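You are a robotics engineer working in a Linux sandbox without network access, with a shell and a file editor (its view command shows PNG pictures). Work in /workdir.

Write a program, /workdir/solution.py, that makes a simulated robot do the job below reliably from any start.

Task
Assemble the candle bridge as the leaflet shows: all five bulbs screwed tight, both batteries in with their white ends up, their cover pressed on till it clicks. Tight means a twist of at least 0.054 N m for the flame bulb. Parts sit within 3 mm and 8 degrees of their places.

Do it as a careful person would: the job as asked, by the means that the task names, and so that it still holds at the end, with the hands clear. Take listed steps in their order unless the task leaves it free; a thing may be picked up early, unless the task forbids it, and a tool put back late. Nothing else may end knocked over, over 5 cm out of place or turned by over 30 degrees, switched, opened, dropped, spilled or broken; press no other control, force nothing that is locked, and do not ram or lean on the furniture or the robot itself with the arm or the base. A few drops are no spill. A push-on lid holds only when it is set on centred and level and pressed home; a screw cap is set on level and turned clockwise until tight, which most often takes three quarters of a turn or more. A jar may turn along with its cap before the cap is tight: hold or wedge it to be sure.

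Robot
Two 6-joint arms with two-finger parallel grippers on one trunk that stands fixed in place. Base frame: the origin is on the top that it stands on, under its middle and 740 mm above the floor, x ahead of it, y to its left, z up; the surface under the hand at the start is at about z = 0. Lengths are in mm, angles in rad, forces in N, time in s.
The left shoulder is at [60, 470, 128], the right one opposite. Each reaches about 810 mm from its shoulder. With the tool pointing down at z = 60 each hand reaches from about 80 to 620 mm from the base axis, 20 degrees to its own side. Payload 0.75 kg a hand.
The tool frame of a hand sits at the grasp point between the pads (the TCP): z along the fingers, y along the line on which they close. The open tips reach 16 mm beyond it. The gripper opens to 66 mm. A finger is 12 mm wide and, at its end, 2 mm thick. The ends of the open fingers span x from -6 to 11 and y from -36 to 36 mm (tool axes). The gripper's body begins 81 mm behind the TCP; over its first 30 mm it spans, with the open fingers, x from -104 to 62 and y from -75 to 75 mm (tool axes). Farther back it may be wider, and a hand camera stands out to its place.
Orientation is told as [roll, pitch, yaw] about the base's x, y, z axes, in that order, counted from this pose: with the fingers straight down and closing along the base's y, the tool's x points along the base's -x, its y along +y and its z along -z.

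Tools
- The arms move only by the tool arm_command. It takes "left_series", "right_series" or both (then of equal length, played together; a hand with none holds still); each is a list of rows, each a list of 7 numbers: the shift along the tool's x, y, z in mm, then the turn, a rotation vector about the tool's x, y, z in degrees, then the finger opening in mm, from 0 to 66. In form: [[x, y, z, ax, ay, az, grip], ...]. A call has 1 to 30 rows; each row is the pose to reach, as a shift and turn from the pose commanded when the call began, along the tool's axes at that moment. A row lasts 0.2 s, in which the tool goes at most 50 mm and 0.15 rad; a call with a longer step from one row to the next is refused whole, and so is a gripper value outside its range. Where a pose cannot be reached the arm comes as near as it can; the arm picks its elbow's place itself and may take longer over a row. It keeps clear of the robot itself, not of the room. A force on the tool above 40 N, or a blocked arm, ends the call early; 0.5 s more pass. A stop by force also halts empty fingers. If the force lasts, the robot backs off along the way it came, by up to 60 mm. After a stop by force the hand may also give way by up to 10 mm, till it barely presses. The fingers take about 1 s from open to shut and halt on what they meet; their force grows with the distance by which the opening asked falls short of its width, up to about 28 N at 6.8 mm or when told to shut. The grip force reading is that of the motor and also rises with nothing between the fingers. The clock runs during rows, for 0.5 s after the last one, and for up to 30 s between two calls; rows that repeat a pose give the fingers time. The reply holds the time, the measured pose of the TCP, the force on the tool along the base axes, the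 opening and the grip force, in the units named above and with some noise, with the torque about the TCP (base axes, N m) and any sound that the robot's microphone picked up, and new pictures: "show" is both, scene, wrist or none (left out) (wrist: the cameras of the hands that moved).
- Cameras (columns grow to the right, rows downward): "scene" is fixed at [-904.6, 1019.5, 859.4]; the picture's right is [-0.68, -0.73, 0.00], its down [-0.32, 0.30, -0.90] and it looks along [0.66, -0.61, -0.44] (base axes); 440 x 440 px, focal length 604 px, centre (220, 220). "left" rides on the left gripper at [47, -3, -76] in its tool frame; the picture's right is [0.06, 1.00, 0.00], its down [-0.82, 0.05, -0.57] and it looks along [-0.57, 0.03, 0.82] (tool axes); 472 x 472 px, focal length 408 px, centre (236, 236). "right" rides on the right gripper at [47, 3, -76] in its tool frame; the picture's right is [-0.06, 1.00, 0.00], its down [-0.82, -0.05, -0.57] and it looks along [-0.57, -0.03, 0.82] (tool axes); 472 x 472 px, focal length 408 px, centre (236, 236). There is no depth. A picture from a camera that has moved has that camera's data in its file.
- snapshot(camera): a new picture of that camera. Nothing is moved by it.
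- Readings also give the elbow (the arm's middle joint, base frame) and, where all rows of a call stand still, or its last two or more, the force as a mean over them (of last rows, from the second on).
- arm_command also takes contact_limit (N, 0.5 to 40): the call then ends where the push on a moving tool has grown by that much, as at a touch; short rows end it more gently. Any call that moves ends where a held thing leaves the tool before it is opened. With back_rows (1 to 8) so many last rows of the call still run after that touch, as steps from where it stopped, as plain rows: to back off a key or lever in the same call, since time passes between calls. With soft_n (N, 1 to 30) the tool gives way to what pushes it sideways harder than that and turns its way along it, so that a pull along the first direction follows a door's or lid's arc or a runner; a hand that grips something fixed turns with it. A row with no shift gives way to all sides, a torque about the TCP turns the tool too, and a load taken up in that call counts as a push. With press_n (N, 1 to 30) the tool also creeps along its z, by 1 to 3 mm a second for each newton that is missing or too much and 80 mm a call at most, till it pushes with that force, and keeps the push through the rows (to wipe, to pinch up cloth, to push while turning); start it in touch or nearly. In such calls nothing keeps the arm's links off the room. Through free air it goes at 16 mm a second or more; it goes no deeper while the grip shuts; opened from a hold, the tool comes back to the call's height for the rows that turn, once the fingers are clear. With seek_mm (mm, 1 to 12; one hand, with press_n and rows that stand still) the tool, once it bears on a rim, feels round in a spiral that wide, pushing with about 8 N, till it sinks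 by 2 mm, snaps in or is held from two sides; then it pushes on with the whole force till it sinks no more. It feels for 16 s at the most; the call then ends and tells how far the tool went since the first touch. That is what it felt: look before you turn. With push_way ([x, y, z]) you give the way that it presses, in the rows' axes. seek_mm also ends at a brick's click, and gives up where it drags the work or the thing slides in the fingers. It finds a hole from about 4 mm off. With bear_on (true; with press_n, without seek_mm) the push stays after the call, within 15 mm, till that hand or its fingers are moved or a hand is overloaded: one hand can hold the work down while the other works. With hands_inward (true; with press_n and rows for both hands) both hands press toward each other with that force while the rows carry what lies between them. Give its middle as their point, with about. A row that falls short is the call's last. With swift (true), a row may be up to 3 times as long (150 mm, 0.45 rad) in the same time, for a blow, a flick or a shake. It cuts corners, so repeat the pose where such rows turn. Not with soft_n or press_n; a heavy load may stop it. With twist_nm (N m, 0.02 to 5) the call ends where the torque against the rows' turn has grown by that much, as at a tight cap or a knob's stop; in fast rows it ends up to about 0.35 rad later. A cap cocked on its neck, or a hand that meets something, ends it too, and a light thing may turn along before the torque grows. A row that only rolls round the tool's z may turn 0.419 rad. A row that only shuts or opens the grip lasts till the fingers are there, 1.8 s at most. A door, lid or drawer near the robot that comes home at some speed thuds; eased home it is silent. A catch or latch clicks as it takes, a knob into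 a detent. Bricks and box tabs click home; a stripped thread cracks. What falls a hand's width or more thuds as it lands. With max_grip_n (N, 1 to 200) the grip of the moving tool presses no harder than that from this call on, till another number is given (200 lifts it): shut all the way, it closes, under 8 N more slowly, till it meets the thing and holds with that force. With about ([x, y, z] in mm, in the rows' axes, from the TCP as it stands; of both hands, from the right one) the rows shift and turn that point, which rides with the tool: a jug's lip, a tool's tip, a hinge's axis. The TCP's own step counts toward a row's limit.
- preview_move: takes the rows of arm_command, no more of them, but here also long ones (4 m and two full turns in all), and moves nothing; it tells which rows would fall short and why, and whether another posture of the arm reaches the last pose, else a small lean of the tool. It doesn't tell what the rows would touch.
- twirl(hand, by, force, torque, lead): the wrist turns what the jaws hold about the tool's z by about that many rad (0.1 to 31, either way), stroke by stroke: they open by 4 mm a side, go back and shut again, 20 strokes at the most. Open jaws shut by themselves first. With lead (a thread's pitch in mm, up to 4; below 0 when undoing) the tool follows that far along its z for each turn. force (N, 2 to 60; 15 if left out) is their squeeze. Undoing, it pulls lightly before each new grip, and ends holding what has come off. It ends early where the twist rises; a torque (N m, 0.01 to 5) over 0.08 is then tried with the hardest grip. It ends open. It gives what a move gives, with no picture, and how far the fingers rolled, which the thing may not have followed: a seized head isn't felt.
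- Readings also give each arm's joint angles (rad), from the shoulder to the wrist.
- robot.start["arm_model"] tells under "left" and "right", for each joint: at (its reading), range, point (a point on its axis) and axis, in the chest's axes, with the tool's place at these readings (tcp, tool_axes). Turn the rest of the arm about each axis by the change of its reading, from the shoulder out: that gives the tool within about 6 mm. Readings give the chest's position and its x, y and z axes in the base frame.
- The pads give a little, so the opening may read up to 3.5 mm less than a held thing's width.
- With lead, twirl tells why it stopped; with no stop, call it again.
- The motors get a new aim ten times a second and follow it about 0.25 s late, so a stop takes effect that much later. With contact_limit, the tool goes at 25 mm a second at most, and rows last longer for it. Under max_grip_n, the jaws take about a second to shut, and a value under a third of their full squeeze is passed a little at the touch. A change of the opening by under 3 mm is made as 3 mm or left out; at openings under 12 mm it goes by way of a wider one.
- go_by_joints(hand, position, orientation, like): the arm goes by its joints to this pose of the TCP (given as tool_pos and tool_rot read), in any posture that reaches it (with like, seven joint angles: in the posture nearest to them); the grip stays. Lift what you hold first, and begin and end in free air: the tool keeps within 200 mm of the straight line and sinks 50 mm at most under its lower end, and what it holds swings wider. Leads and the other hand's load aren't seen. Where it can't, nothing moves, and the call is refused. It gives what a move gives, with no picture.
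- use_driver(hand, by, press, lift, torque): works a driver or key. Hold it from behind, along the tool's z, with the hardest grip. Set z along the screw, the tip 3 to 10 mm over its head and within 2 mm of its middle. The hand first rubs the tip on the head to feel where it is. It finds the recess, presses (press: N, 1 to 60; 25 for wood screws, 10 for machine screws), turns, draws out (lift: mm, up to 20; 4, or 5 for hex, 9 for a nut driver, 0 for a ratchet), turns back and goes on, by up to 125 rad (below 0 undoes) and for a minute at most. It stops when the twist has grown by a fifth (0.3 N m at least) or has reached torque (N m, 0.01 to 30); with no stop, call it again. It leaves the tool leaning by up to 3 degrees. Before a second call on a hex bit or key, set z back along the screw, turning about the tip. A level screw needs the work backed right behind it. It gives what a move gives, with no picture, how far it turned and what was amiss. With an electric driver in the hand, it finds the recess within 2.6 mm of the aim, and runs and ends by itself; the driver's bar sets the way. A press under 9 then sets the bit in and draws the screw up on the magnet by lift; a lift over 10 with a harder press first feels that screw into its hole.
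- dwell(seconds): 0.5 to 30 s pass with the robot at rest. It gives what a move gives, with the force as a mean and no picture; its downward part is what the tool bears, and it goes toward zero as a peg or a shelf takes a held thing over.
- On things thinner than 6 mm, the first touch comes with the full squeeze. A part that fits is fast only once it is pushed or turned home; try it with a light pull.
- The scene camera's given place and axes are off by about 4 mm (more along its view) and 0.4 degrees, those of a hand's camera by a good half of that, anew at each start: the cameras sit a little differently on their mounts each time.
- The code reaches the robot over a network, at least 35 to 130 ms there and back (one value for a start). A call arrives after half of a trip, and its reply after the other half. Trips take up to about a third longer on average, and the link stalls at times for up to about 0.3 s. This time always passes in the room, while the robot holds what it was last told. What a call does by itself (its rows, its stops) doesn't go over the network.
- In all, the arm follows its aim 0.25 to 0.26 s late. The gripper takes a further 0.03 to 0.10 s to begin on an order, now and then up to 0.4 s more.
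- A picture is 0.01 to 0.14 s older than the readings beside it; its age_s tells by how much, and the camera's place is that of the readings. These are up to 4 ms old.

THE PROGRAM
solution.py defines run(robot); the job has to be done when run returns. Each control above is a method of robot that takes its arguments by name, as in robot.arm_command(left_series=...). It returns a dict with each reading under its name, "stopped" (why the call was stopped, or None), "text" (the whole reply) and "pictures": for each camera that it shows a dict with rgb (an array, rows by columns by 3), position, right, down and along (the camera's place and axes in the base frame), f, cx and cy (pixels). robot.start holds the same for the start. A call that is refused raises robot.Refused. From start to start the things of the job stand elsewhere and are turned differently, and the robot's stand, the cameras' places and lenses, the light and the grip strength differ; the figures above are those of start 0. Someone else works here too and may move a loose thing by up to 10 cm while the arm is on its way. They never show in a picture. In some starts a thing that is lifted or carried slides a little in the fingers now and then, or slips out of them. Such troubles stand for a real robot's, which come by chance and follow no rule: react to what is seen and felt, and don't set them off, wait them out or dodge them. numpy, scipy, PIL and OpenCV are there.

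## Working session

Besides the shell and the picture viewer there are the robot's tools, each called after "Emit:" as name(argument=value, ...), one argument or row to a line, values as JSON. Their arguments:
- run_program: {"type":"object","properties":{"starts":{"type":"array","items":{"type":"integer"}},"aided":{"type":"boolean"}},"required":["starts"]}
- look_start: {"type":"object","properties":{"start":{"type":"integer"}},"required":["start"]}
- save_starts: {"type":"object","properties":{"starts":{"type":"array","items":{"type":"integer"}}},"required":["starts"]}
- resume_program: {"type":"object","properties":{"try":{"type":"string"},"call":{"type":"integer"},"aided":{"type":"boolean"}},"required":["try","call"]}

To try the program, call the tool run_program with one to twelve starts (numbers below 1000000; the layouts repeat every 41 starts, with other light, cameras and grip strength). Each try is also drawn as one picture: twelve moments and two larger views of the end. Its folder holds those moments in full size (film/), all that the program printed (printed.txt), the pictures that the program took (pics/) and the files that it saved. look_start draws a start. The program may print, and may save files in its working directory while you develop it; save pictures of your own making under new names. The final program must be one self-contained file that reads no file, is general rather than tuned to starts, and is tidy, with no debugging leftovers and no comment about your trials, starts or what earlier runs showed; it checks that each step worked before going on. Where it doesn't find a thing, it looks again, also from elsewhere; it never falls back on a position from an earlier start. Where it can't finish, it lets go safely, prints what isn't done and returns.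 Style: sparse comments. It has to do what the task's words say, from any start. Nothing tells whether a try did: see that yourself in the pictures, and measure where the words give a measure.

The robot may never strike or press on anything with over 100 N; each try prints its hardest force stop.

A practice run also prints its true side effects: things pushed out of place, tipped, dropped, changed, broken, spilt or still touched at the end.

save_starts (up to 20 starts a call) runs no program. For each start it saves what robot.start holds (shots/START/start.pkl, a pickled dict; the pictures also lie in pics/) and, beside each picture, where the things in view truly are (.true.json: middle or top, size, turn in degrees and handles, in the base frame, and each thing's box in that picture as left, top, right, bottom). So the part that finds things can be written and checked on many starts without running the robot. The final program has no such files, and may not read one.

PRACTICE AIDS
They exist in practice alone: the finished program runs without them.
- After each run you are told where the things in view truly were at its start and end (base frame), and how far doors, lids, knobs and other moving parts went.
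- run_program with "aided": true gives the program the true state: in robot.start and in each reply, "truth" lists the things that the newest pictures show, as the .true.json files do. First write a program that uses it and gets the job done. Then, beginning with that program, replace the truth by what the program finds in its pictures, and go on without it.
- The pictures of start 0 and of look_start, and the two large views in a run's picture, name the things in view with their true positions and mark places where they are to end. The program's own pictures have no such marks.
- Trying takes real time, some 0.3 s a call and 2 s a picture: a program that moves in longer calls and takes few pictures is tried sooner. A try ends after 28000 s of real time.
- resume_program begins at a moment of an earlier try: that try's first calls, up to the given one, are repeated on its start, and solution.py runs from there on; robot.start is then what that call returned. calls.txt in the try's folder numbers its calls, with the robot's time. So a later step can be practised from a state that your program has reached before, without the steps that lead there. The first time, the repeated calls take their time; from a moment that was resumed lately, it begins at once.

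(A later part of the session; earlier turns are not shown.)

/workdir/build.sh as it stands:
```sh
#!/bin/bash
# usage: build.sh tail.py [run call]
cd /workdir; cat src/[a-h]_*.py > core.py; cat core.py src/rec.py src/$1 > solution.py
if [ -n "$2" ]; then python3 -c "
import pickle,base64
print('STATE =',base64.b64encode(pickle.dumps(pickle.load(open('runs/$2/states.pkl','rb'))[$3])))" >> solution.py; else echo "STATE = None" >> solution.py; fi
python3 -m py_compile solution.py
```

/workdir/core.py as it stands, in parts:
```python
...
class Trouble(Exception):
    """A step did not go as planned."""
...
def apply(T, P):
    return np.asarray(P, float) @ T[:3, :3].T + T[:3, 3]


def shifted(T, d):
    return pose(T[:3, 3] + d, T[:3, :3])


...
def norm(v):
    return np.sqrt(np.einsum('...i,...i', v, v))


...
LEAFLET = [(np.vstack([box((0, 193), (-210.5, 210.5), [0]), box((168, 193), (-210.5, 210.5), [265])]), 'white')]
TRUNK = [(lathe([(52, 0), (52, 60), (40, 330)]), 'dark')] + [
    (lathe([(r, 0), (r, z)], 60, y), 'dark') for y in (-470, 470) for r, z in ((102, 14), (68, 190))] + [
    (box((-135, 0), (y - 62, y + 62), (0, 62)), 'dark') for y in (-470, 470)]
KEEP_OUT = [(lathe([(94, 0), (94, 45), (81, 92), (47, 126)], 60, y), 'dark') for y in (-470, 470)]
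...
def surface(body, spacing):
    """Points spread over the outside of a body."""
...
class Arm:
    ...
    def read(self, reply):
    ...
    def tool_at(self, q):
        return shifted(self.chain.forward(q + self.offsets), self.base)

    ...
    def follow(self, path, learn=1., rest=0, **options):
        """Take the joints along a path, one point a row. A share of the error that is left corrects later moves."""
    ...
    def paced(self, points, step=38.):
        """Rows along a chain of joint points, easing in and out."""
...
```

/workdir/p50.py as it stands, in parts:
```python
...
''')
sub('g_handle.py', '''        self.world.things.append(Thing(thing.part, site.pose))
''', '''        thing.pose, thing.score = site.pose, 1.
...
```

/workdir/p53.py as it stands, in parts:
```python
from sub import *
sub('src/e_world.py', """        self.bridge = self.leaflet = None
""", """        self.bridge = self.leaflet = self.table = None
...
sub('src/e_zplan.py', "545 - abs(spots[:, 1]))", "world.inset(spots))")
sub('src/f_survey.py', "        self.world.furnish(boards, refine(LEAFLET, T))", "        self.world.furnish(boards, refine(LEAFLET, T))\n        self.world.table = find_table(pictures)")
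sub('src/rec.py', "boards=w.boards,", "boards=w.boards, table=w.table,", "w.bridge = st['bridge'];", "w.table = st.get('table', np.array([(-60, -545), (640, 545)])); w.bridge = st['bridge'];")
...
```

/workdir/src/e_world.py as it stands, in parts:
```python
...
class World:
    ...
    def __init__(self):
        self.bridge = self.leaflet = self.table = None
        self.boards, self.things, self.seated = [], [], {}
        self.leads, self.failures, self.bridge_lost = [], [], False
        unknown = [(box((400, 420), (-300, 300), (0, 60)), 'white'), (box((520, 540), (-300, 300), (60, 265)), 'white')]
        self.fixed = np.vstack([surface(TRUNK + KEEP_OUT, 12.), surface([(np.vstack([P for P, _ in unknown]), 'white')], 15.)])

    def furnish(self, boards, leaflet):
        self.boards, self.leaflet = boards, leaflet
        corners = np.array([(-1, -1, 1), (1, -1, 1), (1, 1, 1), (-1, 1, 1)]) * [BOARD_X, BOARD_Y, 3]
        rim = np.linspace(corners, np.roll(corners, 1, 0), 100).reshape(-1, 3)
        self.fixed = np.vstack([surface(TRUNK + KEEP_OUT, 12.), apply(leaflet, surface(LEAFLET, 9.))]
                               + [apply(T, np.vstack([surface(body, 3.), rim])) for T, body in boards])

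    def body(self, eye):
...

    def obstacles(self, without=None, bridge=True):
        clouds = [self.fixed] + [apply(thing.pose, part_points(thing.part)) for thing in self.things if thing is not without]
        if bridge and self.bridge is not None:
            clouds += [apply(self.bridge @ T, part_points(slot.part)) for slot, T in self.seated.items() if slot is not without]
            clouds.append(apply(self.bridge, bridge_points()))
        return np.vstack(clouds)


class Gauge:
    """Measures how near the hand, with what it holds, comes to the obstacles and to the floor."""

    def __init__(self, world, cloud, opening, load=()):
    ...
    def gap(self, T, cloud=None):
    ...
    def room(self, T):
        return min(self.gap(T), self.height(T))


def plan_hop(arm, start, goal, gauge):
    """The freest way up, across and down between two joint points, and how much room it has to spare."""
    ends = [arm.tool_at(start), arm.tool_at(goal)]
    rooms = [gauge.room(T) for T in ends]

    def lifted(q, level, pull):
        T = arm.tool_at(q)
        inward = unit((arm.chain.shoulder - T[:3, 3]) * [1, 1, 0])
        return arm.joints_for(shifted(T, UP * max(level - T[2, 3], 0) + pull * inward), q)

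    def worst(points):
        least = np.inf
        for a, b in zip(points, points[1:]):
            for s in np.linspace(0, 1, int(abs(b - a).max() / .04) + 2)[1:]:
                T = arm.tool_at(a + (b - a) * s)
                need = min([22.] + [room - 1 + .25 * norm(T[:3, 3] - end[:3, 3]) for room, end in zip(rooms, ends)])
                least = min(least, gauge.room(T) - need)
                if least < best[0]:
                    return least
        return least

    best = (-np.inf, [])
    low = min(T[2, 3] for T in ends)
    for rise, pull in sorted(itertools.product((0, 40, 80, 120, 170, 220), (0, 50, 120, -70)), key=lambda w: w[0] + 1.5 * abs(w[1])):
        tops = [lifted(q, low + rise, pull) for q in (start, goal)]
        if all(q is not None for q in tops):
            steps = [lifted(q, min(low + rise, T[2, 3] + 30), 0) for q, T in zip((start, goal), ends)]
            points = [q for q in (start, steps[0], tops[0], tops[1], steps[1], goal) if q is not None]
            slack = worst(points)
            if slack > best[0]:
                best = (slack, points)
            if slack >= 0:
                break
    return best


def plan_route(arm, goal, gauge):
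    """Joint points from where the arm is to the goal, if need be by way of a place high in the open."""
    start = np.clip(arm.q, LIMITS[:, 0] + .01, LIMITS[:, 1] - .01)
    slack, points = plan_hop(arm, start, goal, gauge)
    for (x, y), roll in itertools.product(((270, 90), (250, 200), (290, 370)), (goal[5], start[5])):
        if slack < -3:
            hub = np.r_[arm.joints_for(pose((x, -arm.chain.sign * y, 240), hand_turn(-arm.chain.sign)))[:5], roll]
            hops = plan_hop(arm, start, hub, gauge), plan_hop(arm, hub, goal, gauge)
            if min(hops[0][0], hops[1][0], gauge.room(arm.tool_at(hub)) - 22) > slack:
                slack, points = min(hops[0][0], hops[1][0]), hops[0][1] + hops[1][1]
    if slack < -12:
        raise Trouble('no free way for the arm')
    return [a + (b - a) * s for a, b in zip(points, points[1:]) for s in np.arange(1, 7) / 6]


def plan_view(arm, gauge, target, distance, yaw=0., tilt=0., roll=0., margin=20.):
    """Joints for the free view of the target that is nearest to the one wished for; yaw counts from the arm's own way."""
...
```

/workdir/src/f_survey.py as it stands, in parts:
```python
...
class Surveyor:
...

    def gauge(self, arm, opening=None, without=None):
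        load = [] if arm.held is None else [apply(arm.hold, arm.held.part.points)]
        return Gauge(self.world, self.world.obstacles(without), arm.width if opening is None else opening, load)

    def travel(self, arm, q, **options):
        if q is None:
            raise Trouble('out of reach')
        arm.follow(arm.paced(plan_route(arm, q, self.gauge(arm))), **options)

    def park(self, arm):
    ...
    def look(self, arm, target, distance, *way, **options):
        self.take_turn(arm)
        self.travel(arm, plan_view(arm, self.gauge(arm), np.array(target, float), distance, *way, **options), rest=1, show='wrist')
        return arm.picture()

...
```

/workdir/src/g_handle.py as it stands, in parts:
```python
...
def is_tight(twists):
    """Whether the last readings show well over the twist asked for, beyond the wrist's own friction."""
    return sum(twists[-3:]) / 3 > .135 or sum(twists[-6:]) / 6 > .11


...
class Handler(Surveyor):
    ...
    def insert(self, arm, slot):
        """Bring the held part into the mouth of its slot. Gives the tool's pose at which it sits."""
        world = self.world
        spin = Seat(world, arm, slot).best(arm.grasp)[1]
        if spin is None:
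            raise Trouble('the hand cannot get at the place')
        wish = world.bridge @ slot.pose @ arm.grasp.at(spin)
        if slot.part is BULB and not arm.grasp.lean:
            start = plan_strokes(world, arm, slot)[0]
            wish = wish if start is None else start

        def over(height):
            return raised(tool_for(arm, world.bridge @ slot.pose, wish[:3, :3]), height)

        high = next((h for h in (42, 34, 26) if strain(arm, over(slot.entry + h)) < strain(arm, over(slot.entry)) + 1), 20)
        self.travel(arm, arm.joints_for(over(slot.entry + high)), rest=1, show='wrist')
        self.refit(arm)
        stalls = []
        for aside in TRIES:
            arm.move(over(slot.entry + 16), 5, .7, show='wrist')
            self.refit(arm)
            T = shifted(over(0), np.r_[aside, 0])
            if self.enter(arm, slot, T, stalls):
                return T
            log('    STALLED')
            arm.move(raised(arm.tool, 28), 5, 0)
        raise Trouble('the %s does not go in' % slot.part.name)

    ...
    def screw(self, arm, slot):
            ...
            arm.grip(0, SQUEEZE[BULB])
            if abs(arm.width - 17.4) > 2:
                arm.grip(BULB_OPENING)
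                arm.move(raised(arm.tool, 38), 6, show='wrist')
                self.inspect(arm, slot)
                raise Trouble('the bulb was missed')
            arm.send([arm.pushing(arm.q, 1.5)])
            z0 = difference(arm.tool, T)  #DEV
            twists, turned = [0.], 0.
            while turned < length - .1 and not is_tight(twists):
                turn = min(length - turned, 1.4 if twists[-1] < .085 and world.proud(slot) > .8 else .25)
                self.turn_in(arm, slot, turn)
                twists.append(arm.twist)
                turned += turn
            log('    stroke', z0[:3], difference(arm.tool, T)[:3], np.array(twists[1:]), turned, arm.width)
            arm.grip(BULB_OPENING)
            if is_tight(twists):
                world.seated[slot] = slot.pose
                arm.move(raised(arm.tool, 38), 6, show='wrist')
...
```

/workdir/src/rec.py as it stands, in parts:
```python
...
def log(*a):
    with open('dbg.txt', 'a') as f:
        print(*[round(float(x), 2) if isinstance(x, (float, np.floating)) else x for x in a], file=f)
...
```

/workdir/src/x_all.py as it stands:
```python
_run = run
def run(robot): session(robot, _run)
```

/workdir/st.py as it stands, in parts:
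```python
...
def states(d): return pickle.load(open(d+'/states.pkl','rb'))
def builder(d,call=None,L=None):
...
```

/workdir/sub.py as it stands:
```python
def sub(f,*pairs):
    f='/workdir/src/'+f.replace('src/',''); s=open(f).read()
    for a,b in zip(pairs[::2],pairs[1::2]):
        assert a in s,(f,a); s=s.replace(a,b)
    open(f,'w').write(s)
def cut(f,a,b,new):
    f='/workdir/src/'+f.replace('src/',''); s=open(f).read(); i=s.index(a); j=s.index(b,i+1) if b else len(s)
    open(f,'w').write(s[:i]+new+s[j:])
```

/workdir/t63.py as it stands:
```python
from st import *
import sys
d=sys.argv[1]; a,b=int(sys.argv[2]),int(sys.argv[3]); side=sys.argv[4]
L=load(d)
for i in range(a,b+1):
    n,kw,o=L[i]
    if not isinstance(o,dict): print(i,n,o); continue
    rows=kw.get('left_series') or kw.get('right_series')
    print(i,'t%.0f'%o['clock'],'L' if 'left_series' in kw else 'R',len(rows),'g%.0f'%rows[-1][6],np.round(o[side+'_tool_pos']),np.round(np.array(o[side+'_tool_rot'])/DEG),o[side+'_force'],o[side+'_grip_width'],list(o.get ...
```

```bash
cd /workdir && grep -n "\.fixed\|self.gauge(\|\.room(" src/[a-h]*.py | cut -c1-170; cat > p54.py <<'E'
from sub import *
sub('e_world.py',
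"""        self.fixed = np.vstack([surface(TRUNK + KEEP_OUT, 12.), surface([(np.vstack([P for P, _ in unknown]), 'white')], 15.)])
""",
"""        self.own = surface(TRUNK + KEEP_OUT, 12.)
        self.fixed = surface([(np.vstack([P for P, _ in unknown]), 'white')], 15.)
""",
"""        self.fixed = np.vstack([surface(TRUNK + KEEP_OUT, 12.), apply(leaflet, surface(LEAFLET, 9.))]
                               + [apply(T, np.vstack([surface(body, 3.), rim])) for T, body in boards])
""",
"""        self.fixed = np.vstack([apply(leaflet, surface(LEAFLET, 9.))] + [apply(T, np.vstack([surface(body, 3.), rim])) for T, body in boards])
""",
"    def obstacles(self, without=None, bridge=True):\n", "    def surroundings(self, without=None, bridge=True):\n",
"""        return np.vstack(clouds)

""", """        return np.vstack(clouds)

    def obstacles(self, without=None, bridge=True):
        return np.vstack([self.own, self.surroundings(without, bridge)])

""",
"""def plan_hop(arm, start, goal, gauge):
    \"\"\"The freest way up, across and down between two joint points, and how much room it has to spare.\"\"\"
    ends = [arm.tool_at(start), arm.tool_at(goal)]
    rooms = [gauge.room(T) for T in ends]
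""",
"""def plan_hop(arm, start, goal, gauges):
    \"\"\"The freest way up, across and down between two joint points, and how much room it has to spare.

    Near its ends a way may be as tight as they are, for each gauge by itself.
    \"\"\"
    ends = [arm.tool_at(start), arm.tool_at(goal)]
    rooms = np.array([[gauge.room(T) for T in ends] for gauge in gauges])
""",
"""                need = min([22.] + [room - 1 + .25 * norm(T[:3, 3] - end[:3, 3]) for room, end in zip(rooms, ends)])
                least = min(least, gauge.room(T) - need)
""",
"""                needs = (rooms - 1 + [.25 * norm(T[:3, 3] - end[:3, 3]) for end in ends]).min(1).clip(max=22)
                least = min(least, *(gauge.room(T) - need for gauge, need in zip(gauges, needs)))
""",
"def plan_route(arm, goal, gauge):", "def plan_route(arm, goal, gauges):",
"plan_hop(arm, start, goal, gauge)\n", "plan_hop(arm, start, goal, gauges)\n",
"""            hops = plan_hop(arm, start, hub, gauge), plan_hop(arm, hub, goal, gauge)
            if min(hops[0][0], hops[1][0], gauge.room(arm.tool_at(hub)) - 22) > slack:
""",
"""            hops = plan_hop(arm, start, hub, gauges), plan_hop(arm, hub, goal, gauges)
            if min(hops[0][0], hops[1][0], *(gauge.room(arm.tool_at(hub)) - 22 for gauge in gauges)) > slack:
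""",
"""    if slack < -12:
""", """    if slack < -3 or min(g.room(arm.tool_at(q)) for g in gauges for q in (start, goal)) < -2:  #DEV
        log('NOTE route', slack, [round(float(g.room(arm.tool_at(q))), 1) for g in gauges for q in (start, goal)])
    if slack < -12:
""")
sub('f_survey.py',
"""    def gauge(self, arm, opening=None, without=None):
        load = [] if arm.held is None else [apply(arm.hold, arm.held.part.points)]
        return Gauge(self.world, self.world.obstacles(without), arm.width if opening is None else opening, load)
""",
"""    def gauge(self, arm, cloud):
        load = [] if arm.held is None else [apply(arm.hold, arm.held.part.points)]
        return Gauge(self.world, cloud, arm.width, load)
""",
"""        arm.follow(arm.paced(plan_route(arm, q, self.gauge(arm))), **options)
""",
"""        gauges = [self.gauge(arm, cloud) for cloud in (self.world.own, self.world.surroundings())]
        arm.follow(arm.paced(plan_route(arm, q, gauges)), **options)
""",
"""        self.travel(arm, plan_view(arm, self.gauge(arm), np.array(target, float), distance, *way, **options), rest=1, show='wrist')
""",
"""        gauge = self.gauge(arm, self.world.obstacles())
        self.travel(arm, plan_view(arm, gauge, np.array(target, float), distance, *way, **options), rest=1, show='wrist')
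""")
sub('g_handle.py',
"""            T = shifted(over(0), np.r_[aside, 0])
""",
"""            T = shifted(over(0), np.r_[aside, 0])
            log('    seat gap', Gauge(world, world.surroundings(), arm.width + 6).gap(T))
            if Gauge(world, world.surroundings(), arm.width + 6).gap(T) < -3.5:
                raise Trouble('the part has turned in the hand')
""")
E
python3 p54.py && ./build.sh x_all.py && cat > t66.py <<'E'
from st import *
d='runs/046_start444'; L=load(d); S=states(d); s=builder(d,135,L); w=s.world; arm=s.arms[0]
core.log=print
np.set_printoptions(precision=1,suppress=True,linewidth=170)
arm.read(L[136][2]); goal=arm.q.copy(); arm.read(L[135][2])
for width in (46,66):
    arm.width=width
    G=[s.gauge(arm,c) for c in (w.own,w.surroundings())]
    t=time.time(); path=plan_route(arm,goal,G); print(time.time()-t)
    for q in path[::2]: T=arm.tool_at(q); print(T[:3,3],[round(float(g.room(T)),1) for g in G])
E
python3 t66.py
```

```text
src/e_world.py:34:        self.fixed = np.vstack([surface(TRUNK + KEEP_OUT, 12.), surface([(np.vstack([P for P, _ in unknown]), 'white')], 15.)])
src/e_world.py:40:        self.fixed = np.vstack([surface(TRUNK + KEEP_OUT, 12.), apply(leaflet, surface(LEAFLET, 9.))]
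src/e_world.py:79:        clouds = [self.fixed] + [apply(thing.pose, part_points(thing.part)) for thing in self.things if thing is not without]
src/e_world.py:124:    rooms = [gauge.room(T) for T in ends]
src/e_world.py:137:                least = min(least, gauge.room(T) - need)
src/e_world.py:165:            if min(hops[0][0], hops[1][0], gauge.room(arm.tool_at(hub)) - 22) > slack:
src/e_world.py:180:        if q is not None and q[2] > .62 and distance + back > 125 and -.6 < tilt + lean < .9 and gauge.room(T) >= margin:
src/e_zplan.py:92:        gauge, cost, gap, extra = self.gauge(opening), 0, 40, self.risk(T, opening)
src/f_survey.py:23:        arm.follow(arm.paced(plan_route(arm, q, self.gauge(arm))), **options)
src/f_survey.py:37:        self.travel(arm, plan_view(arm, self.gauge(arm), np.array(target, float), distance, *way, **options), rest=1, show='wrist')
NOTE route -7.299453735351584 [-40.4, 40.0, 14.1, 39.1]
0.7924275398254395
[133.1 -84.2  88. ] [-39.6, 14.0]
[133.2 -84.3  98. ] [-38.3, 13.9]
[133.1 -84.2 108. ] [-38.7, 13.9]
[133.1 -84.1 114.6] [-40.8, 13.9]
[133.1 -84.1 118. ] [-39.2, 14.2]
[133.1 -84.1 121.3] [-37.5, 15.1]
[169.8 -58.5 140.7] [-15.4, 23.0]
[225.4  -1.2 177.7] [36.7, 40.0]
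[259.7  59.5 218.2] [40.0, 40.0]
[270.  90. 240.] [40.0, 40.0]
[270.  90. 240.] [40.0, 40.0]
[270.  90. 240.] [40.0, 40.0]
[270.  90. 240.] [40.0, 40.0]
[270.  90. 240.] [40.0, 40.0]
[270.  90. 240.] [40.0, 40.0]
[270.  90. 240.] [40.0, 40.0]
[270.  90. 240.] [40.0, 40.0]
[270.  90. 240.] [40.0, 40.0]
[270.  90. 240.] [40.0, 40.0]
[270.  90. 240.] [40.0, 40.0]
[270.  90. 240.] [40.0, 40.0]
[270.  90. 240.] [40.0, 40.0]
[270.  90. 240.] [40.0, 40.0]
[270.  90. 240.] [40.0, 40.0]
[247.7  93.3 206. ] [40.0, 40.0]
[200.7 113.8 142.5] [40.0, 40.0]
[154.3 152.3  87.8] [40.0, 40.0]
[132.5 177.9  64.8] [40.0, 39.1]
[132.5 177.9  64.8] [40.0, 39.1]
[132.5 177.9  64.8] [40.0, 39.1]
[132.5 177.9  64.8] [40.0, 39.1]
[132.5 177.9  64.8] [40.0, 39.1]
[132.5 177.9  64.8] [40.0, 39.1]
NOTE route -7.299453735351584 [-40.4, 40.0, 19.1, 39.5]
0.8029463291168213
[133.1 -84.2  88. ] [-39.6, 22.7]
[133.2 -84.3  98. ] [-38.3, 23.6]
[133.1 -84.2 108. ] [-38.7, 23.6]
[133.1 -84.1 114.6] [-40.8, 23.8]
[133.1 -84.1 118. ] [-39.2, 23.7]
[133.1 -84.1 121.3] [-37.5, 23.7]
[169.8 -58.5 140.7] [-15.4, 24.4]
[225.4  -1.2 177.7] [36.7, 40.0]
[259.7  59.5 218.2] [40.0, 40.0]
[270.  90. 240.] [40.0, 40.0]
[270.  90. 240.] [40.0, 40.0]
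[270.  90. 240.] [40.0, 40.0]
[270.  90. 240.] [40.0, 40.0]
[270.  90. 240.] [40.0, 40.0]
[270.  90. 240.] [40.0, 40.0]
[270.  90. 240.] [40.0, 40.0]
[270.  90. 240.] [40.0, 40.0]
[270.  90. 240.] [40.0, 40.0]
[270.  90. 240.] [40.0, 40.0]
[270.  90. 240.] [40.0, 40.0]
[270.  90. 240.] [40.0, 40.0]
[270.  90. 240.] [40.0, 40.0]
[270.  90. 240.] [40.0, 40.0]
[270.  90. 240.] [40.0, 40.0]
[247.7  93.3 206. ] [40.0, 40.0]
[200.7 113.8 142.5] [40.0, 40.0]
[154.3 152.3  87.8] [40.0, 40.0]
[132.5 177.9  64.8] [40.0, 39.5]
[132.5 177.9  64.8] [40.0, 39.5]
[132.5 177.9  64.8] [40.0, 39.5]
[132.5 177.9  64.8] [40.0, 39.5]
[132.5 177.9  64.8] [40.0, 39.5]
[132.5 177.9  64.8] [40.0, 39.5]
```

View /workdir/runs/046_start444/peek_01_bridge.png

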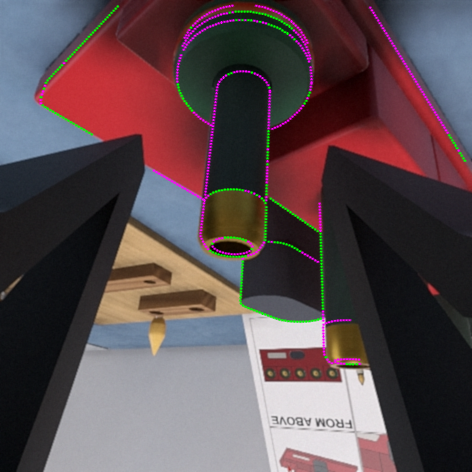

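```bash
cd /workdir && cat > p55.py <<'E'
from sub import *
sub('e_world.py',
"""        least = np.inf
        for a, b in zip(points, points[1:]):
""", """        lacks = np.zeros(len(gauges))
        for a, b in zip(points, points[1:]):
""",
"""                least = min(least, *(gauge.room(T) - need for gauge, need in zip(gauges, needs)))
                if least < best[0]:
                    return least
        return least
""", """                lacks = np.maximum(lacks, needs - [gauge.room(T) for gauge in gauges])
                if lacks.sum() > best[0]:
                    return lacks.sum()
        return lacks.sum()
""",
"best = (-np.inf, [])", "best = (np.inf, [])",
"""            slack = worst(points)
            if slack > best[0]:
                best = (slack, points)
            if slack >= 0:
                break
""", """            lack = lacking(points)
            if lack < best[0]:
                best = (lack, points)
            if lack == 0:
                break
""",
"def worst(points):", "def lacking(points):",
"and how much room it has to spare.", "and how much room it lacks.",
"slack, points = plan_hop(arm, start, goal, gauges)", "lack, points = plan_hop(arm, start, goal, gauges)",
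"        if slack < -3:\n", "        if lack > 3:\n",
"""            if min(hops[0][0], hops[1][0], *(gauge.room(arm.tool_at(hub)) - 22 for gauge in gauges)) > slack:
                slack, points = min(hops[0][0], hops[1][0]), hops[0][1] + hops[1][1]
""", """            if max(hops[0][0], hops[1][0], *(22 - gauge.room(arm.tool_at(hub)) for gauge in gauges)) < lack:
                lack, points = max(hops[0][0], hops[1][0]), hops[0][1] + hops[1][1]
""",
"    if slack < -3 or", "    if lack > 3 or", "'NOTE route', slack", "'NOTE route', lack", "    if slack < -12:", "    if lack > 12:")
E
python3 p55.py && ./build.sh x_all.py && python3 t66.py | head -12; sed -n 330,350p runs/046_start445/dbg.txt | cut -c1-200; cat rep.py
```

```text
NOTE route 13.912363052368185 [-40.4, 40.0, 14.1, 39.1]
    down 5 [-0.68  0.95  0.43  0.61 -0.33 -0.02]
    down -4.5 [-0.32 -0.18 -0.24  0.48 -0.21 -0.07] [10.3 17.9  6.9]
    load 0.74 67 [ 0.31 -0.   -0.22 -0.36  0.49  0.  ]
    bridge 0.68 829 [ 0.52 -0.12 -0.59 -0.07 -0.12 -0.15]
    stroke [-0.03 -1.25 -0.6 ] [-0.27 -1.1  -2.67] [0.06 0.08 0.02 0.  ] 5.4 17.7
    bridge 0.62 818 [ 0.07 -1.42  0.35 -0.18 -0.06 -0.3 ]
    stroke [-0.16  0.08  2.34] [-0.19  0.43  0.83] [ 0.09  0.04  0.01  0.04 -0.01] 5.4 17.7
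    bridge 0.62 816 [ 0.25  0.06 -0.2   0.03 -0.07 -0.01]
    stroke [-0.42  0.33 -0.44] [-0.25  0.4  -2.25] [0.05 0.02 0.08 0.08 0.01 0.1  0.04 0.08 0.04 0.01 0.08 0.15] 5.3 17.7
    bridge 0.61 808 [ 0.01  0.24  0.25 -0.   -0.01 -0.02]
STOP right stopped in row 1 (right hand): the held thing left the tool; the commanded pose is now the measured one None [ 8.  12.9  4.7]
TROUBLE stopped in row 1 (right hand): the held thing left the tool; the commanded pose is now the measured one roll
    bridge 0.71 844 [-0.77  4.15 -0.16  0.18  0.19  2.13]
    bridge 0.70 836 [ 0.66  0.07  0.08 -0.04 -0.12 -0.04]
    stroke [ 0.24  0.44 -0.05] [-0.9   0.23 -1.64] [0.17 0.19 0.14] 0.75 18.0
    bridge 0.71 714 [-0.24 -0.47  0.34 -0.1   0.03  0.01]
    seen bulb 0.78 78 4219 0.84 [ 0.19  0.12  0.75  0.1  -0.    0.06]
CHECKPOINT 431
SLOT 14 bulb
  pick bulb right [ 292.44 -267.29   34.28] up 1.00 lean 0 cost 2.48 score 0.87 63 [ 0.35  0.34  0.72  0.05  0.05 16.56]
    at [-0.16 -0.35 -0.04  0.08  0.04  0.11] [1.4 2.4 6.3]
"""Condensed report of runs: python3 rep.py 025 [-v]"""
import sys,glob,re,pickle,numpy as np
for d in sorted(glob.glob('runs/%s_*'%sys.argv[1]),key=lambda s:int(s.split('start')[1])):
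    L=open(d+'/dbg.txt').read().splitlines()
    slots=[l for l in L if l.startswith('SLOT')]
    print('==',d,'slots',len(slots),L[-1],'things',sum(l.startswith('thing') for l in L))
    slot=''
    for i,l in enumerate(L):
        if l.startswith('SLOT'): slot=l[5:]
        bad=re.match(r'TROUBLE|STOP|HEARD (?!snap$)|\s+STALLED|\s+gone|\s+new|\s+lay|search|bridge found|Traceback|\w*Error|\w*Trouble|Refused|NOTE',l)
        m=re.match(r'\s+seen \w+ (\S+) \S+ \S+ (\S+) \[([^\]]*)\]',l)
        if m and (float(m[1])<.4 or float(m[2])<.35 or abs(float(m[3].split()[2]))>2.5): bad=True
        m=re.match(r'\s+(at|down 5|down -3) \[([^\]]*)\]',l)
        if m:
            v=np.array(m[2].split(),float)
            if np.hypot(*v[:2])>(3 if m[1]=='down -3' else 2) or abs(v[2])>(8 if m[1]=='down -3' else 4) or abs(v[3:]).max()>2.5: bad=True
        m=re.match(r'\s+load (\S+) \S+ \[([^\]]*)\]',l)
        if m:
            v=np.array(m[2].split(),float)
            if float(m[1])<.5 or abs(v[:3]).max()>2.5 or abs(v[3:]).max()>4: bad=True
        m=re.match(r'\s+bridge (\S+) \S+ \[([^\]]*)\]',l)
        if m and (float(m[1])<.48 or abs(np.array(m[2].split(),float)).max()>6): bad=True
        if bad: print('  %d [%s] %s'%(i+1,slot,re.sub(r' +',' ',l.strip())[:150]))Traceback (most recent call last):
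  File "/workdir/t66.py", line 9, in <module>
    t=time.time(); path=plan_route(arm,goal,G); print(time.time()-t)
                        ~~~~~~~~~~^^^^^^^^^^^^
  File "/workdir/core.py", line 1000, in plan_route
    raise Trouble('no free way for the arm')
core.Trouble: no free way for the arm
```

```bash
cd /workdir && python3 - <<'E'
from sub import *
sub('e_world.py',"""                if lacks.sum() > best[0]:
                    return lacks.sum()
        return lacks.sum()
""","""                if norm(lacks) > best[0]:
                    return np.inf
        return norm(lacks)
""")
E
./build.sh x_all.py && python3 t66.py | head -9; python3 - <<'E'
from st import *
L=load('runs/046_start445')
i=[k for k,(n,kw,o) in enumerate(L) if isinstance(o,dict) and o.get('stopped')][0]; print(i)
import subprocess; print(subprocess.run(['python3','t63.py','runs/046_start445',str(i-5),str(i+4),'right'],capture_output=True,text=True).stdout)
print(L[i-2][2]['text'][:900])
E
```

```text
NOTE route 9.849497168364646 [-40.4, 40.0, 14.1, 39.1]
0.9891469478607178
[133.1 -84.2  88. ] [-39.6, 14.0]
[133.2 -84.3  98. ] [-38.3, 13.9]
[133.1 -84.2 108. ] [-38.7, 13.9]
[133.1 -84.1 114.6] [-40.8, 13.9]
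[133.1 -84.1 118. ] [-39.2, 14.2]
[133.1 -84.1 121.3] [-37.5, 15.1]
[169.8 -58.5 140.7] [-12.1, 23.0]
417
412 t890 R 1 g0 [362. -24. 116.] [   4.    2. -161.] [-7.4, -15.7, 0.3] 17.7 []  
413 t891 R 1 g0 [364. -25. 116.] [   3.    3. -175.] [2.7, 1.5, 7.1] 17.4 []  
414 t892 R 1 g0 [366. -26. 116.] [  2.   4. 169.] [-9.8, -19.1, 0.7] 16.2 []  
415 t894 R 1 g0 [367. -28. 116.] [  1.   5. 155.] [2.6, -3.2, 7.0] 14.8 []  
416 t896 R 1 g0 [368. -30. 116.] [  0.   5. 140.] [-7.0, -15.7, 0.4] 12.2 []  
417 t897 R 1 g0 [369. -29. 116.] [ -1.   5. 126.] [8.0, 12.9, 4.7] 0.0 []  stopped in row 1 (right hand): the held thing left the tool; the commanded pose is now the measured one
418 t898 R 1 g0 [369. -29. 116.] [ -1.   5. 126.] [7.5, 11.9, 3.2] 0.0 []  
419 t899 R 1 g10 [368. -29. 115.] [ -1.   5. 126.] [6.3, 10.6, 2.9] 9.9 []  
420 t901 R 10 g10 [368. -30. 172.] [ -1.   5. 126.] [-16.4, -24.1, -9.5] 9.9 []  
421 t905 R 15 g32 [360. -25. 150.] [   4.    1. -148.] [7.6, 10.6, -1.0] 31.9 ['right']  

clock: 893.8
left_tool_pos: [271.2, 367.9, 234.8]
left_tool_rot: [-0.021, -0.026, -0.031]
left_force: [-0.2, -1.3, -0.3]
left_ft_torque: [0.0, 0.0, 0.05]
left_grip_width: 28.1
left_finger_force: 0.1
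left_joint angles: [0.442, -0.433, 0.0, 1.974, 0.009, 1.569, 0.41]
left_elbow: [-5.1, 501.0, 425.0]
right_tool_pos: [367.2, -28.0, 115.8]
right_tool_rot: [0.023, 0.084, 2.703]
right_force: [2.6, -3.2, 7.0]
right_ft_torque: [0.13, -0.15, 0.14]
right_grip_width: 14.8
right_finger_force: 15.4
right_joint angles: [0.995, 0.707, 0.0, 0.873, -0.087, 1.573, -1.709]
right_elbow: [191.0, -269.1, 318.1]
right joints allow a turn about the tool's z of: [4.712, -1.222]
chest position: [-0.1, 0.2, 128.1]
chest axes: [[1.0, 0.0, 0.0001], [0.0, 1.0, 0.0], [-0.0001, 0.0, 1.0]]
```

```bash
cd /workdir && python3 - <<'E'
from sub import *
sub('g_handle.py',"""            twists, turned = [0.], 0.
            while turned < length - .1 and not is_tight(twists):
""","""            twists, turned, width = [0.], 0., arm.width
            while turned < length - .1 and not is_tight(twists) and arm.width > width - 1.2:
""")
from st import *
L=load('runs/046_start445')
print([(L[i][2]['right_ft_torque'][2],L[i][2]['right_grip_width'],round(L[i][1]['right_series'][-1][5])) for i in range(404,418)])
import glob,re
W=[]
for d in glob.glob('runs/04[3-6]_*'):
    for l in open(d+'/dbg.txt'):
        if l.startswith('    stroke'): W.append(float(l.split()[-1]))
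print(len(W),np.percentile(W,[0,.5,1,2,5,50,95,100]))
E
./build.sh x_all.py
```

```text
[(0.15, 17.7, 14), (0.09, 31.9, 0), (-0.03, 31.9, -133), (0.02, 31.9, -133), (-0.03, 31.9, -38), (-0.01, 31.9, 0), (-0.02, 17.7, 0), (0.01, 17.7, 0), (0.16, 17.7, 14), (0.04, 17.4, 14), (0.11, 16.2, 14), (0.14, 14.8, 14), (0.07, 12.2, 14), (-0.09, 0.0, 14)]
382 [17.4  17.49 17.5  17.5  17.5  17.7  17.9  18.  ]
```

Emit:
run_program(
  starts=[444,450,411,485,437,447],
)

```text
start 444: the program ran to its end; ended at 1228 s after 650 calls; force stops 0; side effects: none; picture: runs/047_start444/film.png
truly, at the start (base frame, mm): candle bridge middle [294.0, -49.0, 64.0], turned -15.0 degrees; candle collar middle [239.0, 225.0, 15.0], turned -156.0 degrees; candle sleeve middle [392.0, 130.0, 32.0], turned -173.0 degrees; candle collar middle [116.0, 213.0, 7.0], turned 124.0 degrees; candle sleeve middle [313.0, 215.0, 32.0], turned -51.0 degrees; candle sleeve middle [478.0, 227.0, 32.0], turned 29.0 degrees; candle collar middle [325.0, 372.0, 15.0], turned 80.0 degrees; candle sleeve middle [457.0, 325.0, 32.0], turned 179.0 degrees; candle collar middle [477.0, 381.0, 13.0], turned -55.0 degrees; candle sleeve middle [286.0, 154.0, 32.0], turned 96.0 degrees; battery middle [456.0, -233.0, 33.0], turned 116.0 degrees; battery middle [277.0, -238.0, 33.0], turned 168.0 degrees; flame bulb middle [210.0, -259.0, 34.0], turned 81.0 degrees; flame bulb middle [173.0, -305.0, 26.0], turned -30.0 degrees; flame bulb middle [441.0, -353.0, 34.0], turned 21.0 degrees; flame bulb middle [321.0, -480.0, 34.0], turned -179.0 degrees
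truly, at the end (base frame, mm): candle bridge middle [252.0, -90.0, 64.0], turned 14.0 degrees; candle collar middle [190.0, -75.0, 55.0], turned 22.0 degrees; candle sleeve middle [190.0, -74.0, 85.0], turned -178.0 degrees; candle collar middle [353.0, -34.0, 37.0], turned -96.0 degrees; candle sleeve middle [299.0, -47.0, 85.0], turned 12.0 degrees; candle collar middle [244.0, -61.0, 73.0], turned 128.0 degrees; candle sleeve middle [353.0, -34.0, 67.0], turned -6.0 degrees; candle collar middle [298.0, -47.0, 55.0], turned -123.0 degrees; candle sleeve middle [136.0, -87.0, 67.0], turned 115.0 degrees; candle collar middle [136.0, -88.0, 37.0], turned -87.0 degrees; candle sleeve middle [245.0, -60.0, 103.0], turned 77.0 degrees; flame bulb middle [190.0, -74.0, 127.0], turned 127.0 degrees; flame bulb middle [245.0, -60.0, 145.0], turned 16.0 degrees; flame bulb middle [299.0, -47.0, 127.0], turned -55.0 degrees; flame bulb middle [136.0, -87.0, 109.0], turned -49.0 degrees; flame bulb middle [353.0, -34.0, 109.0], turned -146.0 degrees
The candle bridge is assembled.

start 450: the program ran to its end; ended at 1242 s after 636 calls; force stops 0; side effects: none; picture: runs/047_start450/film.png
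truly, at the start (base frame, mm): candle bridge middle [215.0, -45.0, 64.0], turned -62.0 degrees; candle collar middle [210.0, 227.0, 15.0], turned -78.0 degrees; candle sleeve middle [443.0, 195.0, 32.0], turned 87.0 degrees; candle collar middle [187.0, 370.0, 15.0], turned 75.0 degrees; candle sleeve middle [474.0, 324.0, 32.0], turned -120.0 degrees; candle collar middle [202.0, 154.0, 15.0], turned 109.0 degrees; candle sleeve middle [364.0, 175.0, 32.0], turned -177.0 degrees; candle collar middle [320.0, 165.0, 15.0], turned -90.0 degrees; candle sleeve middle [345.0, 292.0, 32.0], turned -62.0 degrees; candle collar middle [414.0, 350.0, 15.0], turned -22.0 degrees; candle sleeve middle [401.0, 161.0, 32.0], turned -80.0 degrees; battery middle [462.0, -335.0, 33.0], turned 49.0 degrees; battery middle [301.0, -374.0, 33.0], turned 111.0 degrees; flame bulb middle [219.0, -330.0, 34.0], turned 151.0 degrees; flame bulb middle [224.0, -480.0, 34.0], turned -27.0 degrees; flame bulb middle [175.0, -223.0, 26.0], turned -101.0 degrees
truly, at the end (base frame, mm): candle bridge middle [249.0, -95.0, 64.0], turned 14.0 degrees; candle collar middle [350.0, -38.0, 37.0], turned 7.0 degrees; candle sleeve middle [188.0, -80.0, 85.0], turned -19.0 degrees; candle collar middle [241.0, -66.0, 73.0], turned -157.0 degrees; candle collar middle [187.0, -79.0, 55.0], turned -68.0 degrees; candle sleeve middle [350.0, -38.0, 67.0], turned 159.0 degrees; candle sleeve middle [242.0, -66.0, 103.0], turned 104.0 degrees; candle collar middle [296.0, -52.0, 55.0], turned 72.0 degrees; candle sleeve middle [296.0, -52.0, 85.0], turned -105.0 degrees; flame bulb middle [296.0, -52.0, 127.0], turned -162.0 degrees; flame bulb middle [242.0, -65.0, 145.0], turned 14.0 degrees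; flame bulb middle [350.0, -38.0, 109.0], turned -123.0 degrees; flame bulb middle [188.0, -79.0, 127.0], turned -127.0 degrees; battery cover middle [258.0, -129.0, 56.0], turned 15.0 degrees; parts board middle [330.0, -360.0, 12.0], turned -90.0 degrees; parts board middle [330.0, 250.0, 12.0], turned -90.0 degrees
The candle bridge is assembled.

start 411: the program ran to its end; ended at 1282 s after 659 calls; force stops 0; side effects: none; picture: runs/047_start411/film.png
truly, at the start (base frame, mm): candle bridge middle [236.0, -32.0, 64.0], turned -169.0 degrees; candle collar middle [131.0, 213.0, 15.0], turned -112.0 degrees; candle sleeve middle [408.0, 229.0, 32.0], turned 107.0 degrees; candle collar middle [142.0, 291.0, 15.0], turned -69.0 degrees; candle sleeve middle [280.0, 471.0, 11.0], turned 179.0 degrees; candle collar middle [187.0, 399.0, 15.0], turned -54.0 degrees; candle sleeve middle [318.0, 337.0, 32.0], turned 115.0 degrees; candle collar middle [323.0, 226.0, 15.0], turned -153.0 degrees; candle sleeve middle [268.0, 279.0, 32.0], turned -121.0 degrees; candle collar middle [436.0, 369.0, 13.0], turned 153.0 degrees; candle sleeve middle [413.0, 272.0, 32.0], turned -102.0 degrees; battery middle [386.0, -232.0, 33.0], turned 59.0 degrees; battery middle [440.0, -386.0, 25.0], turned -87.0 degrees; flame bulb middle [190.0, -425.0, 34.0], turned -57.0 degrees; flame bulb middle [113.0, -214.0, 26.0], turned -148.0 degrees; flame bulb middle [313.0, -235.0, 34.0], turned -30.0 degrees
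truly, at the end (base frame, mm): candle bridge middle [237.0, -35.0, 64.0], turned -169.0 degrees; candle collar middle [353.0, -43.0, 37.0], turned 37.0 degrees; candle sleeve middle [298.0, -54.0, 85.0], turned 68.0 degrees; candle collar middle [188.0, -76.0, 55.0], turned 154.0 degrees; candle sleeve middle [243.0, -65.0, 103.0], turned 48.0 degrees; candle collar middle [243.0, -65.0, 73.0], turned 64.0 degrees; candle sleeve middle [188.0, -76.0, 85.0], turned -81.0 degrees; candle collar middle [297.0, -53.0, 55.0], turned 54.0 degrees; candle sleeve middle [352.0, -42.0, 67.0], turned 44.0 degrees; candle collar middle [133.0, -87.0, 37.0], turned 79.0 degrees; candle sleeve middle [133.0, -87.0, 67.0], turned -108.0 degrees; flame bulb middle [188.0, -75.0, 127.0], turned 21.0 degrees; flame bulb middle [133.0, -86.0, 109.0], turned 52.0 degrees; battery cover middle [230.0, 0.0, 56.0], turned 11.0 degrees; parts board middle [280.0, -310.0, 12.0], turned -90.0 degrees; parts board middle [280.0, 300.0, 12.0], turned -90.0 degrees
The candle bridge is assembled.

start 485: the program ran to its end; ended at 1216 s after 642 calls; force stops 0; side effects: none; picture: runs/047_start485/film.png
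truly, at the start (base frame, mm): candle bridge middle [294.0, -49.0, 64.0], turned -15.0 degrees; candle collar middle [239.0, 225.0, 15.0], turned -156.0 degrees; candle sleeve middle [392.0, 130.0, 32.0], turned -173.0 degrees; candle sleeve middle [313.0, 215.0, 32.0], turned -51.0 degrees; candle sleeve middle [478.0, 227.0, 32.0], turned 29.0 degrees; candle collar middle [325.0, 372.0, 15.0], turned 80.0 degrees; candle sleeve middle [457.0, 325.0, 32.0], turned 179.0 degrees; candle sleeve middle [286.0, 154.0, 32.0], turned 96.0 degrees; battery middle [456.0, -233.0, 33.0], turned 116.0 degrees; battery middle [277.0, -238.0, 33.0], turned 168.0 degrees; flame bulb middle [210.0, -259.0, 34.0], turned 81.0 degrees; flame bulb middle [194.0, -456.0, 34.0], turned -139.0 degrees; flame bulb middle [173.0, -305.0, 26.0], turned -30.0 degrees; flame bulb middle [441.0, -353.0, 34.0], turned 21.0 degrees; flame bulb middle [321.0, -480.0, 34.0], turned -179.0 degrees; battery cover middle [396.0, -489.0, 22.0], turned 19.0 degrees
truly, at the end (base frame, mm): candle bridge middle [252.0, -93.0, 64.0], turned 15.0 degrees; candle collar middle [190.0, -79.0, 55.0], turned 20.0 degrees; candle sleeve middle [190.0, -79.0, 85.0], turned -166.0 degrees; candle collar middle [352.0, -35.0, 37.0], turned -85.0 degrees; candle sleeve middle [298.0, -49.0, 85.0], turned 10.0 degrees; candle collar middle [245.0, -64.0, 73.0], turned 128.0 degrees; candle sleeve middle [352.0, -34.0, 67.0], turned 2.0 degrees; candle collar middle [298.0, -50.0, 55.0], turned -125.0 degrees; candle sleeve middle [136.0, -94.0, 67.0], turned 107.0 degrees; candle collar middle [136.0, -94.0, 37.0], turned -98.0 degrees; candle sleeve middle [244.0, -64.0, 103.0], turned 87.0 degrees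; flame bulb middle [190.0, -79.0, 127.0], turned 121.0 degrees; flame bulb middle [244.0, -64.0, 145.0], turned 27.0 degrees; flame bulb middle [298.0, -49.0, 127.0], turned -43.0 degrees; flame bulb middle [136.0, -93.0, 109.0], turned -44.0 degrees; flame bulb middle [352.0, -35.0, 109.0], turned -148.0 degrees
The candle bridge is assembled.

start 437: the program ran to its end; ended at 1253 s after 650 calls; force stops 0; side effects: none; picture: runs/047_start437/film.png
truly, at the start (base frame, mm): candle bridge middle [337.0, -59.0, 64.0], turned -54.0 degrees; candle collar middle [158.0, 257.0, 11.0], turned 75.0 degrees; candle sleeve middle [346.0, 426.0, 11.0], turned 177.0 degrees; candle sleeve middle [418.0, 205.0, 32.0], turned -89.0 degrees; candle collar middle [185.0, 383.0, 15.0], turned -111.0 degrees; candle sleeve middle [458.0, 192.0, 32.0], turned 104.0 degrees; candle collar middle [347.0, 135.0, 15.0], turned -163.0 degrees; candle sleeve middle [430.0, 366.0, 32.0], turned 31.0 degrees; candle collar middle [296.0, 220.0, 15.0], turned 87.0 degrees; candle sleeve middle [430.0, 150.0, 32.0], turned -91.0 degrees; battery middle [439.0, -469.0, 33.0], turned 27.0 degrees; battery middle [296.0, -279.0, 33.0], turned 141.0 degrees; flame bulb middle [191.0, -294.0, 34.0], turned -177.0 degrees; flame bulb middle [205.0, -249.0, 34.0], turned 18.0 degrees; flame bulb middle [153.0, -363.0, 26.0], turned 179.0 degrees; flame bulb middle [404.0, -536.0, 9.0], turned -179.0 degrees
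truly, at the end (base frame, mm): candle bridge middle [246.0, -91.0, 64.0], turned 15.0 degrees; candle collar middle [293.0, -48.0, 55.0], turned -35.0 degrees; candle sleeve middle [239.0, -63.0, 103.0], turned -41.0 degrees; candle collar middle [347.0, -35.0, 37.0], turned 120.0 degrees; candle sleeve middle [130.0, -91.0, 67.0], turned -144.0 degrees; candle collar middle [239.0, -63.0, 73.0], turned -19.0 degrees; candle sleeve middle [292.0, -49.0, 85.0], turned 82.0 degrees; candle collar middle [184.0, -77.0, 55.0], turned 75.0 degrees; candle sleeve middle [346.0, -34.0, 67.0], turned -9.0 degrees; candle collar middle [130.0, -91.0, 37.0], turned -163.0 degrees; candle sleeve middle [184.0, -77.0, 85.0], turned 180.0 degrees; flame bulb middle [184.0, -76.0, 127.0], turned -172.0 degrees; flame bulb middle [347.0, -34.0, 109.0], turned 1.0 degrees; flame bulb middle [239.0, -62.0, 145.0], turned -74.0 degrees; flame bulb middle [293.0, -48.0, 127.0], turned -144.0 degrees; flame bulb middle [130.0, -91.0, 109.0], turned -103.0 degrees
The candle bridge is assembled.

start 447: the program ran to its end; ended at 2513 s after 1095 calls; force stops 0; side effects: none; picture: runs/047_start447/film.png
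truly, at the start (base frame, mm): candle bridge middle [352.0, -42.0, 64.0], turned 81.0 degrees; candle collar middle [217.0, 308.0, 15.0], turned -162.0 degrees; candle sleeve middle [377.0, 363.0, 32.0], turned 157.0 degrees; candle collar middle [245.0, 240.0, 15.0], turned -90.0 degrees; candle collar middle [169.0, 185.0, 11.0], turned -168.0 degrees; candle sleeve middle [267.0, 153.0, 32.0], turned 86.0 degrees; candle sleeve middle [258.0, 369.0, 32.0], turned -12.0 degrees; candle collar middle [319.0, 344.0, 15.0], turned 140.0 degrees; candle sleeve middle [453.0, 222.0, 32.0], turned -128.0 degrees; battery middle [447.0, -386.0, 33.0], turned 52.0 degrees; battery middle [340.0, -234.0, 33.0], turned -77.0 degrees; flame bulb middle [230.0, -463.0, 34.0], turned -48.0 degrees; flame bulb middle [292.0, -380.0, 34.0], turned 141.0 degrees; flame bulb middle [475.0, -318.0, 34.0], turned -4.0 degrees; battery cover middle [407.0, -447.0, 22.0], turned -127.0 degrees; parts board middle [330.0, 250.0, 12.0], turned -90.0 degrees
truly, at the end (base frame, mm): candle bridge middle [249.0, -92.0, 64.0], turned 17.0 degrees; candle collar middle [241.0, -63.0, 73.0], turned -38.0 degrees; candle sleeve middle [294.0, -46.0, 85.0], turned 4.0 degrees; candle collar middle [347.0, -31.0, 37.0], turned 28.0 degrees; candle sleeve middle [348.0, -30.0, 67.0], turned 99.0 degrees; candle collar middle [134.0, -95.0, 37.0], turned 151.0 degrees; candle sleeve middle [240.0, -63.0, 103.0], turned 77.0 degrees; candle collar middle [294.0, -47.0, 55.0], turned 55.0 degrees; candle sleeve middle [133.0, -96.0, 67.0], turned 167.0 degrees; flame bulb middle [348.0, -30.0, 109.0], turned -75.0 degrees; flame bulb middle [294.0, -47.0, 127.0], turned -30.0 degrees;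 flame bulb middle [133.0, -95.0, 109.0], turned -60.0 degrees; battery cover middle [260.0, -126.0, 56.0], turned 16.0 degrees; parts board middle [330.0, -360.0, 12.0], turned -90.0 degrees; parts board middle [330.0, 250.0, 12.0], turned -90.0 degrees
Stopped: no bulb can be taken.
Not fitted: bulb (1).
```

```bash
cd /workdir && python3 rep.py 047 | grep -v " load \| down \| at \[" | cut -c1-170 | head -90; grep -h "seat gap" runs/047_*/dbg.txt | awk '{print $3}' | sort -n | head -12 | tr '\n' ' '
```

```text
== runs/047_start411 slots 18 real 1140.9 cpu 142.8 things 18
  111 [4 collar] NOTE route 5.21 [40.0, 40.0, 12.9, 40.0]
  134 [5 collar] NOTE route 7.51 [14.7, 40.0, 13.7, 20.3]
  146 [5 collar] STALLED
  189 [7 collar] NOTE route 6.79 [10.4, 40.0, 12.6, 40.0]
  212 [8 sleeve] NOTE route 6.14 [40.0, 40.0, 13.5, 28.2]
  424 [17 bulb] STALLED
== runs/047_start437 slots 18 real 1120.06 cpu 147.73 things 18
  113 [4 collar] NOTE route 7.15 [17.9, 40.0, 12.6, 27.6]
  136 [5 collar] NOTE route 6.01 [40.0, 40.0, 12.9, 40.0]
  160 [6 collar] NOTE route 7.05 [9.2, 36.1, 14.5, 40.0]
  172 [6 collar] STALLED
  213 [8 sleeve] NOTE route 6.62 [40.0, 40.0, 14.1, 29.2]
  421 [17 bulb] TROUBLE the bulb is not where it was pick
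  423 [17 bulb] new bulb [ 164.52 -364.24 25.62] 1.0 0.58
== runs/047_start444 slots 18 real 1097.2 cpu 139.36 things 18
  98 [3 collar] STALLED
  118 [4 collar] NOTE route 7.72 [14.2, 40.0, 13.5, 37.9]
  142 [5 collar] NOTE route 6.05 [40.0, 40.0, 13.6, 40.0]
  155 [5 collar] STALLED
  174 [6 collar] NOTE route 7.19 [8.7, 40.0, 12.8, 40.0]
  219 [8 sleeve] NOTE route 3.8 [40.0, 40.0, 11.9, 28.9]
== runs/047_start447 slots 18 real 1827.04 cpu 267.63 things 18
  114 [4 collar] NOTE route 6.97 [26.8, 40.0, 13.1, 40.0]
  135 [5 collar] NOTE route 5.65 [40.0, 40.0, 13.7, 40.0]
  158 [6 collar] NOTE route 7.09 [11.8, 40.0, 14.8, 29.2]
  184 [7 collar] NOTE route 4.23 [40.0, 40.0, 9.4, 39.8]
  209 [8 sleeve] NOTE route 5.09 [40.0, 40.0, 11.6, 29.0]
  415 [17 bulb] gone bulb [ 148.72 -362.05 9.56] 0.0
  418 [17 bulb] TROUBLE the bulb is not where it was pick
  420 [17 bulb] search bulb 0.7
  421 [17 bulb] TROUBLE no bulb can be taken choose
  422 [17 bulb] search bulb -0.7
  423 [17 bulb] TROUBLE no bulb can be taken choose
  424 [17 bulb] search bulb 0
  425 [17 bulb] TROUBLE no bulb can be taken choose
  426 [17 bulb] search bulb 1.4
  427 [17 bulb] TROUBLE no bulb can be taken choose
  428 [17 bulb] search bulb -1.4
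  429 [17 bulb] TROUBLE no bulb can be taken choose
  430 [17 bulb] search bulb 0.7
  431 [17 bulb] TROUBLE no bulb can be taken choose
  432 [17 bulb] search bulb -0.7
  433 [17 bulb] TROUBLE no bulb can be taken choose
  434 [17 bulb] search bulb 0
  435 [17 bulb] TROUBLE no bulb can be taken choose
  436 [17 bulb] search bulb 1.4
  437 [17 bulb] TROUBLE no bulb can be taken choose
  438 [17 bulb] search bulb -1.4
  439 [17 bulb] TROUBLE no bulb can be taken choose
  440 [17 bulb] search bulb 0.7
  441 [17 bulb] TROUBLE no bulb can be taken choose
  442 [17 bulb] search bulb -0.7
  443 [17 bulb] TROUBLE no bulb can be taken choose
  444 [17 bulb] search bulb 0
  445 [17 bulb] TROUBLE no bulb can be taken choose
  446 [17 bulb] search bulb 1.4
  447 [17 bulb] TROUBLE no bulb can be taken choose
  448 [17 bulb] search bulb -1.4
  449 [17 bulb] TROUBLE no bulb can be taken choose
  450 [17 bulb] search bulb 0.7
  451 [17 bulb] TROUBLE no bulb can be taken choose
  452 [17 bulb] search bulb -0.7
  453 [17 bulb] TROUBLE no bulb can be taken choose
  454 [17 bulb] search bulb 0
  455 [17 bulb] TROUBLE no bulb can be taken choose
  456 [17 bulb] search bulb 1.4
  457 [17 bulb] TROUBLE no bulb can be taken choose
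== runs/047_start450 slots 18 real 1094.48 cpu 138.77 things 18
  114 [4 collar] NOTE route 6.64 [21.6, 40.0, 14.5, 38.9]
  137 [5 collar] NOTE route 6.7 [40.0, 40.0, 13.7, 40.0]
  160 [6 collar] NOTE route 7.93 [5.6, 40.0, 14.9, 33.0]
  186 [7 collar] NOTE route 5.04 [40.0, 40.0, 11.7, 25.6]
  211 [8 sleeve] NOTE route 5.82 [40.0, 40.0, 14.7, 29.0]
== runs/047_start485 slots 18 real 1092.71 cpu 133.95 things 18
  111 [4 collar] NOTE route 9.33 [14.1, 29.0, 14.0, 37.9]
  134 [5 collar] NOTE route 5.77 [40.0, 40.0, 13.6, 40.0]
  158 [6 collar] NOTE route 7.8 [9.3, 40.0, 13.2, 40.0]
  185 [7 collar] NOTE route 4.6 [40.0, 40.0, 11.0, 36.4]
  208 [8 sleeve] NOTE route 5.69 [40.0, 40.0, 12.4, 29.0]
0.12 0.54 0.57 0.57 0.68 0.73 0.92 1.01 1.03 1.3 1.31 1.32 
```

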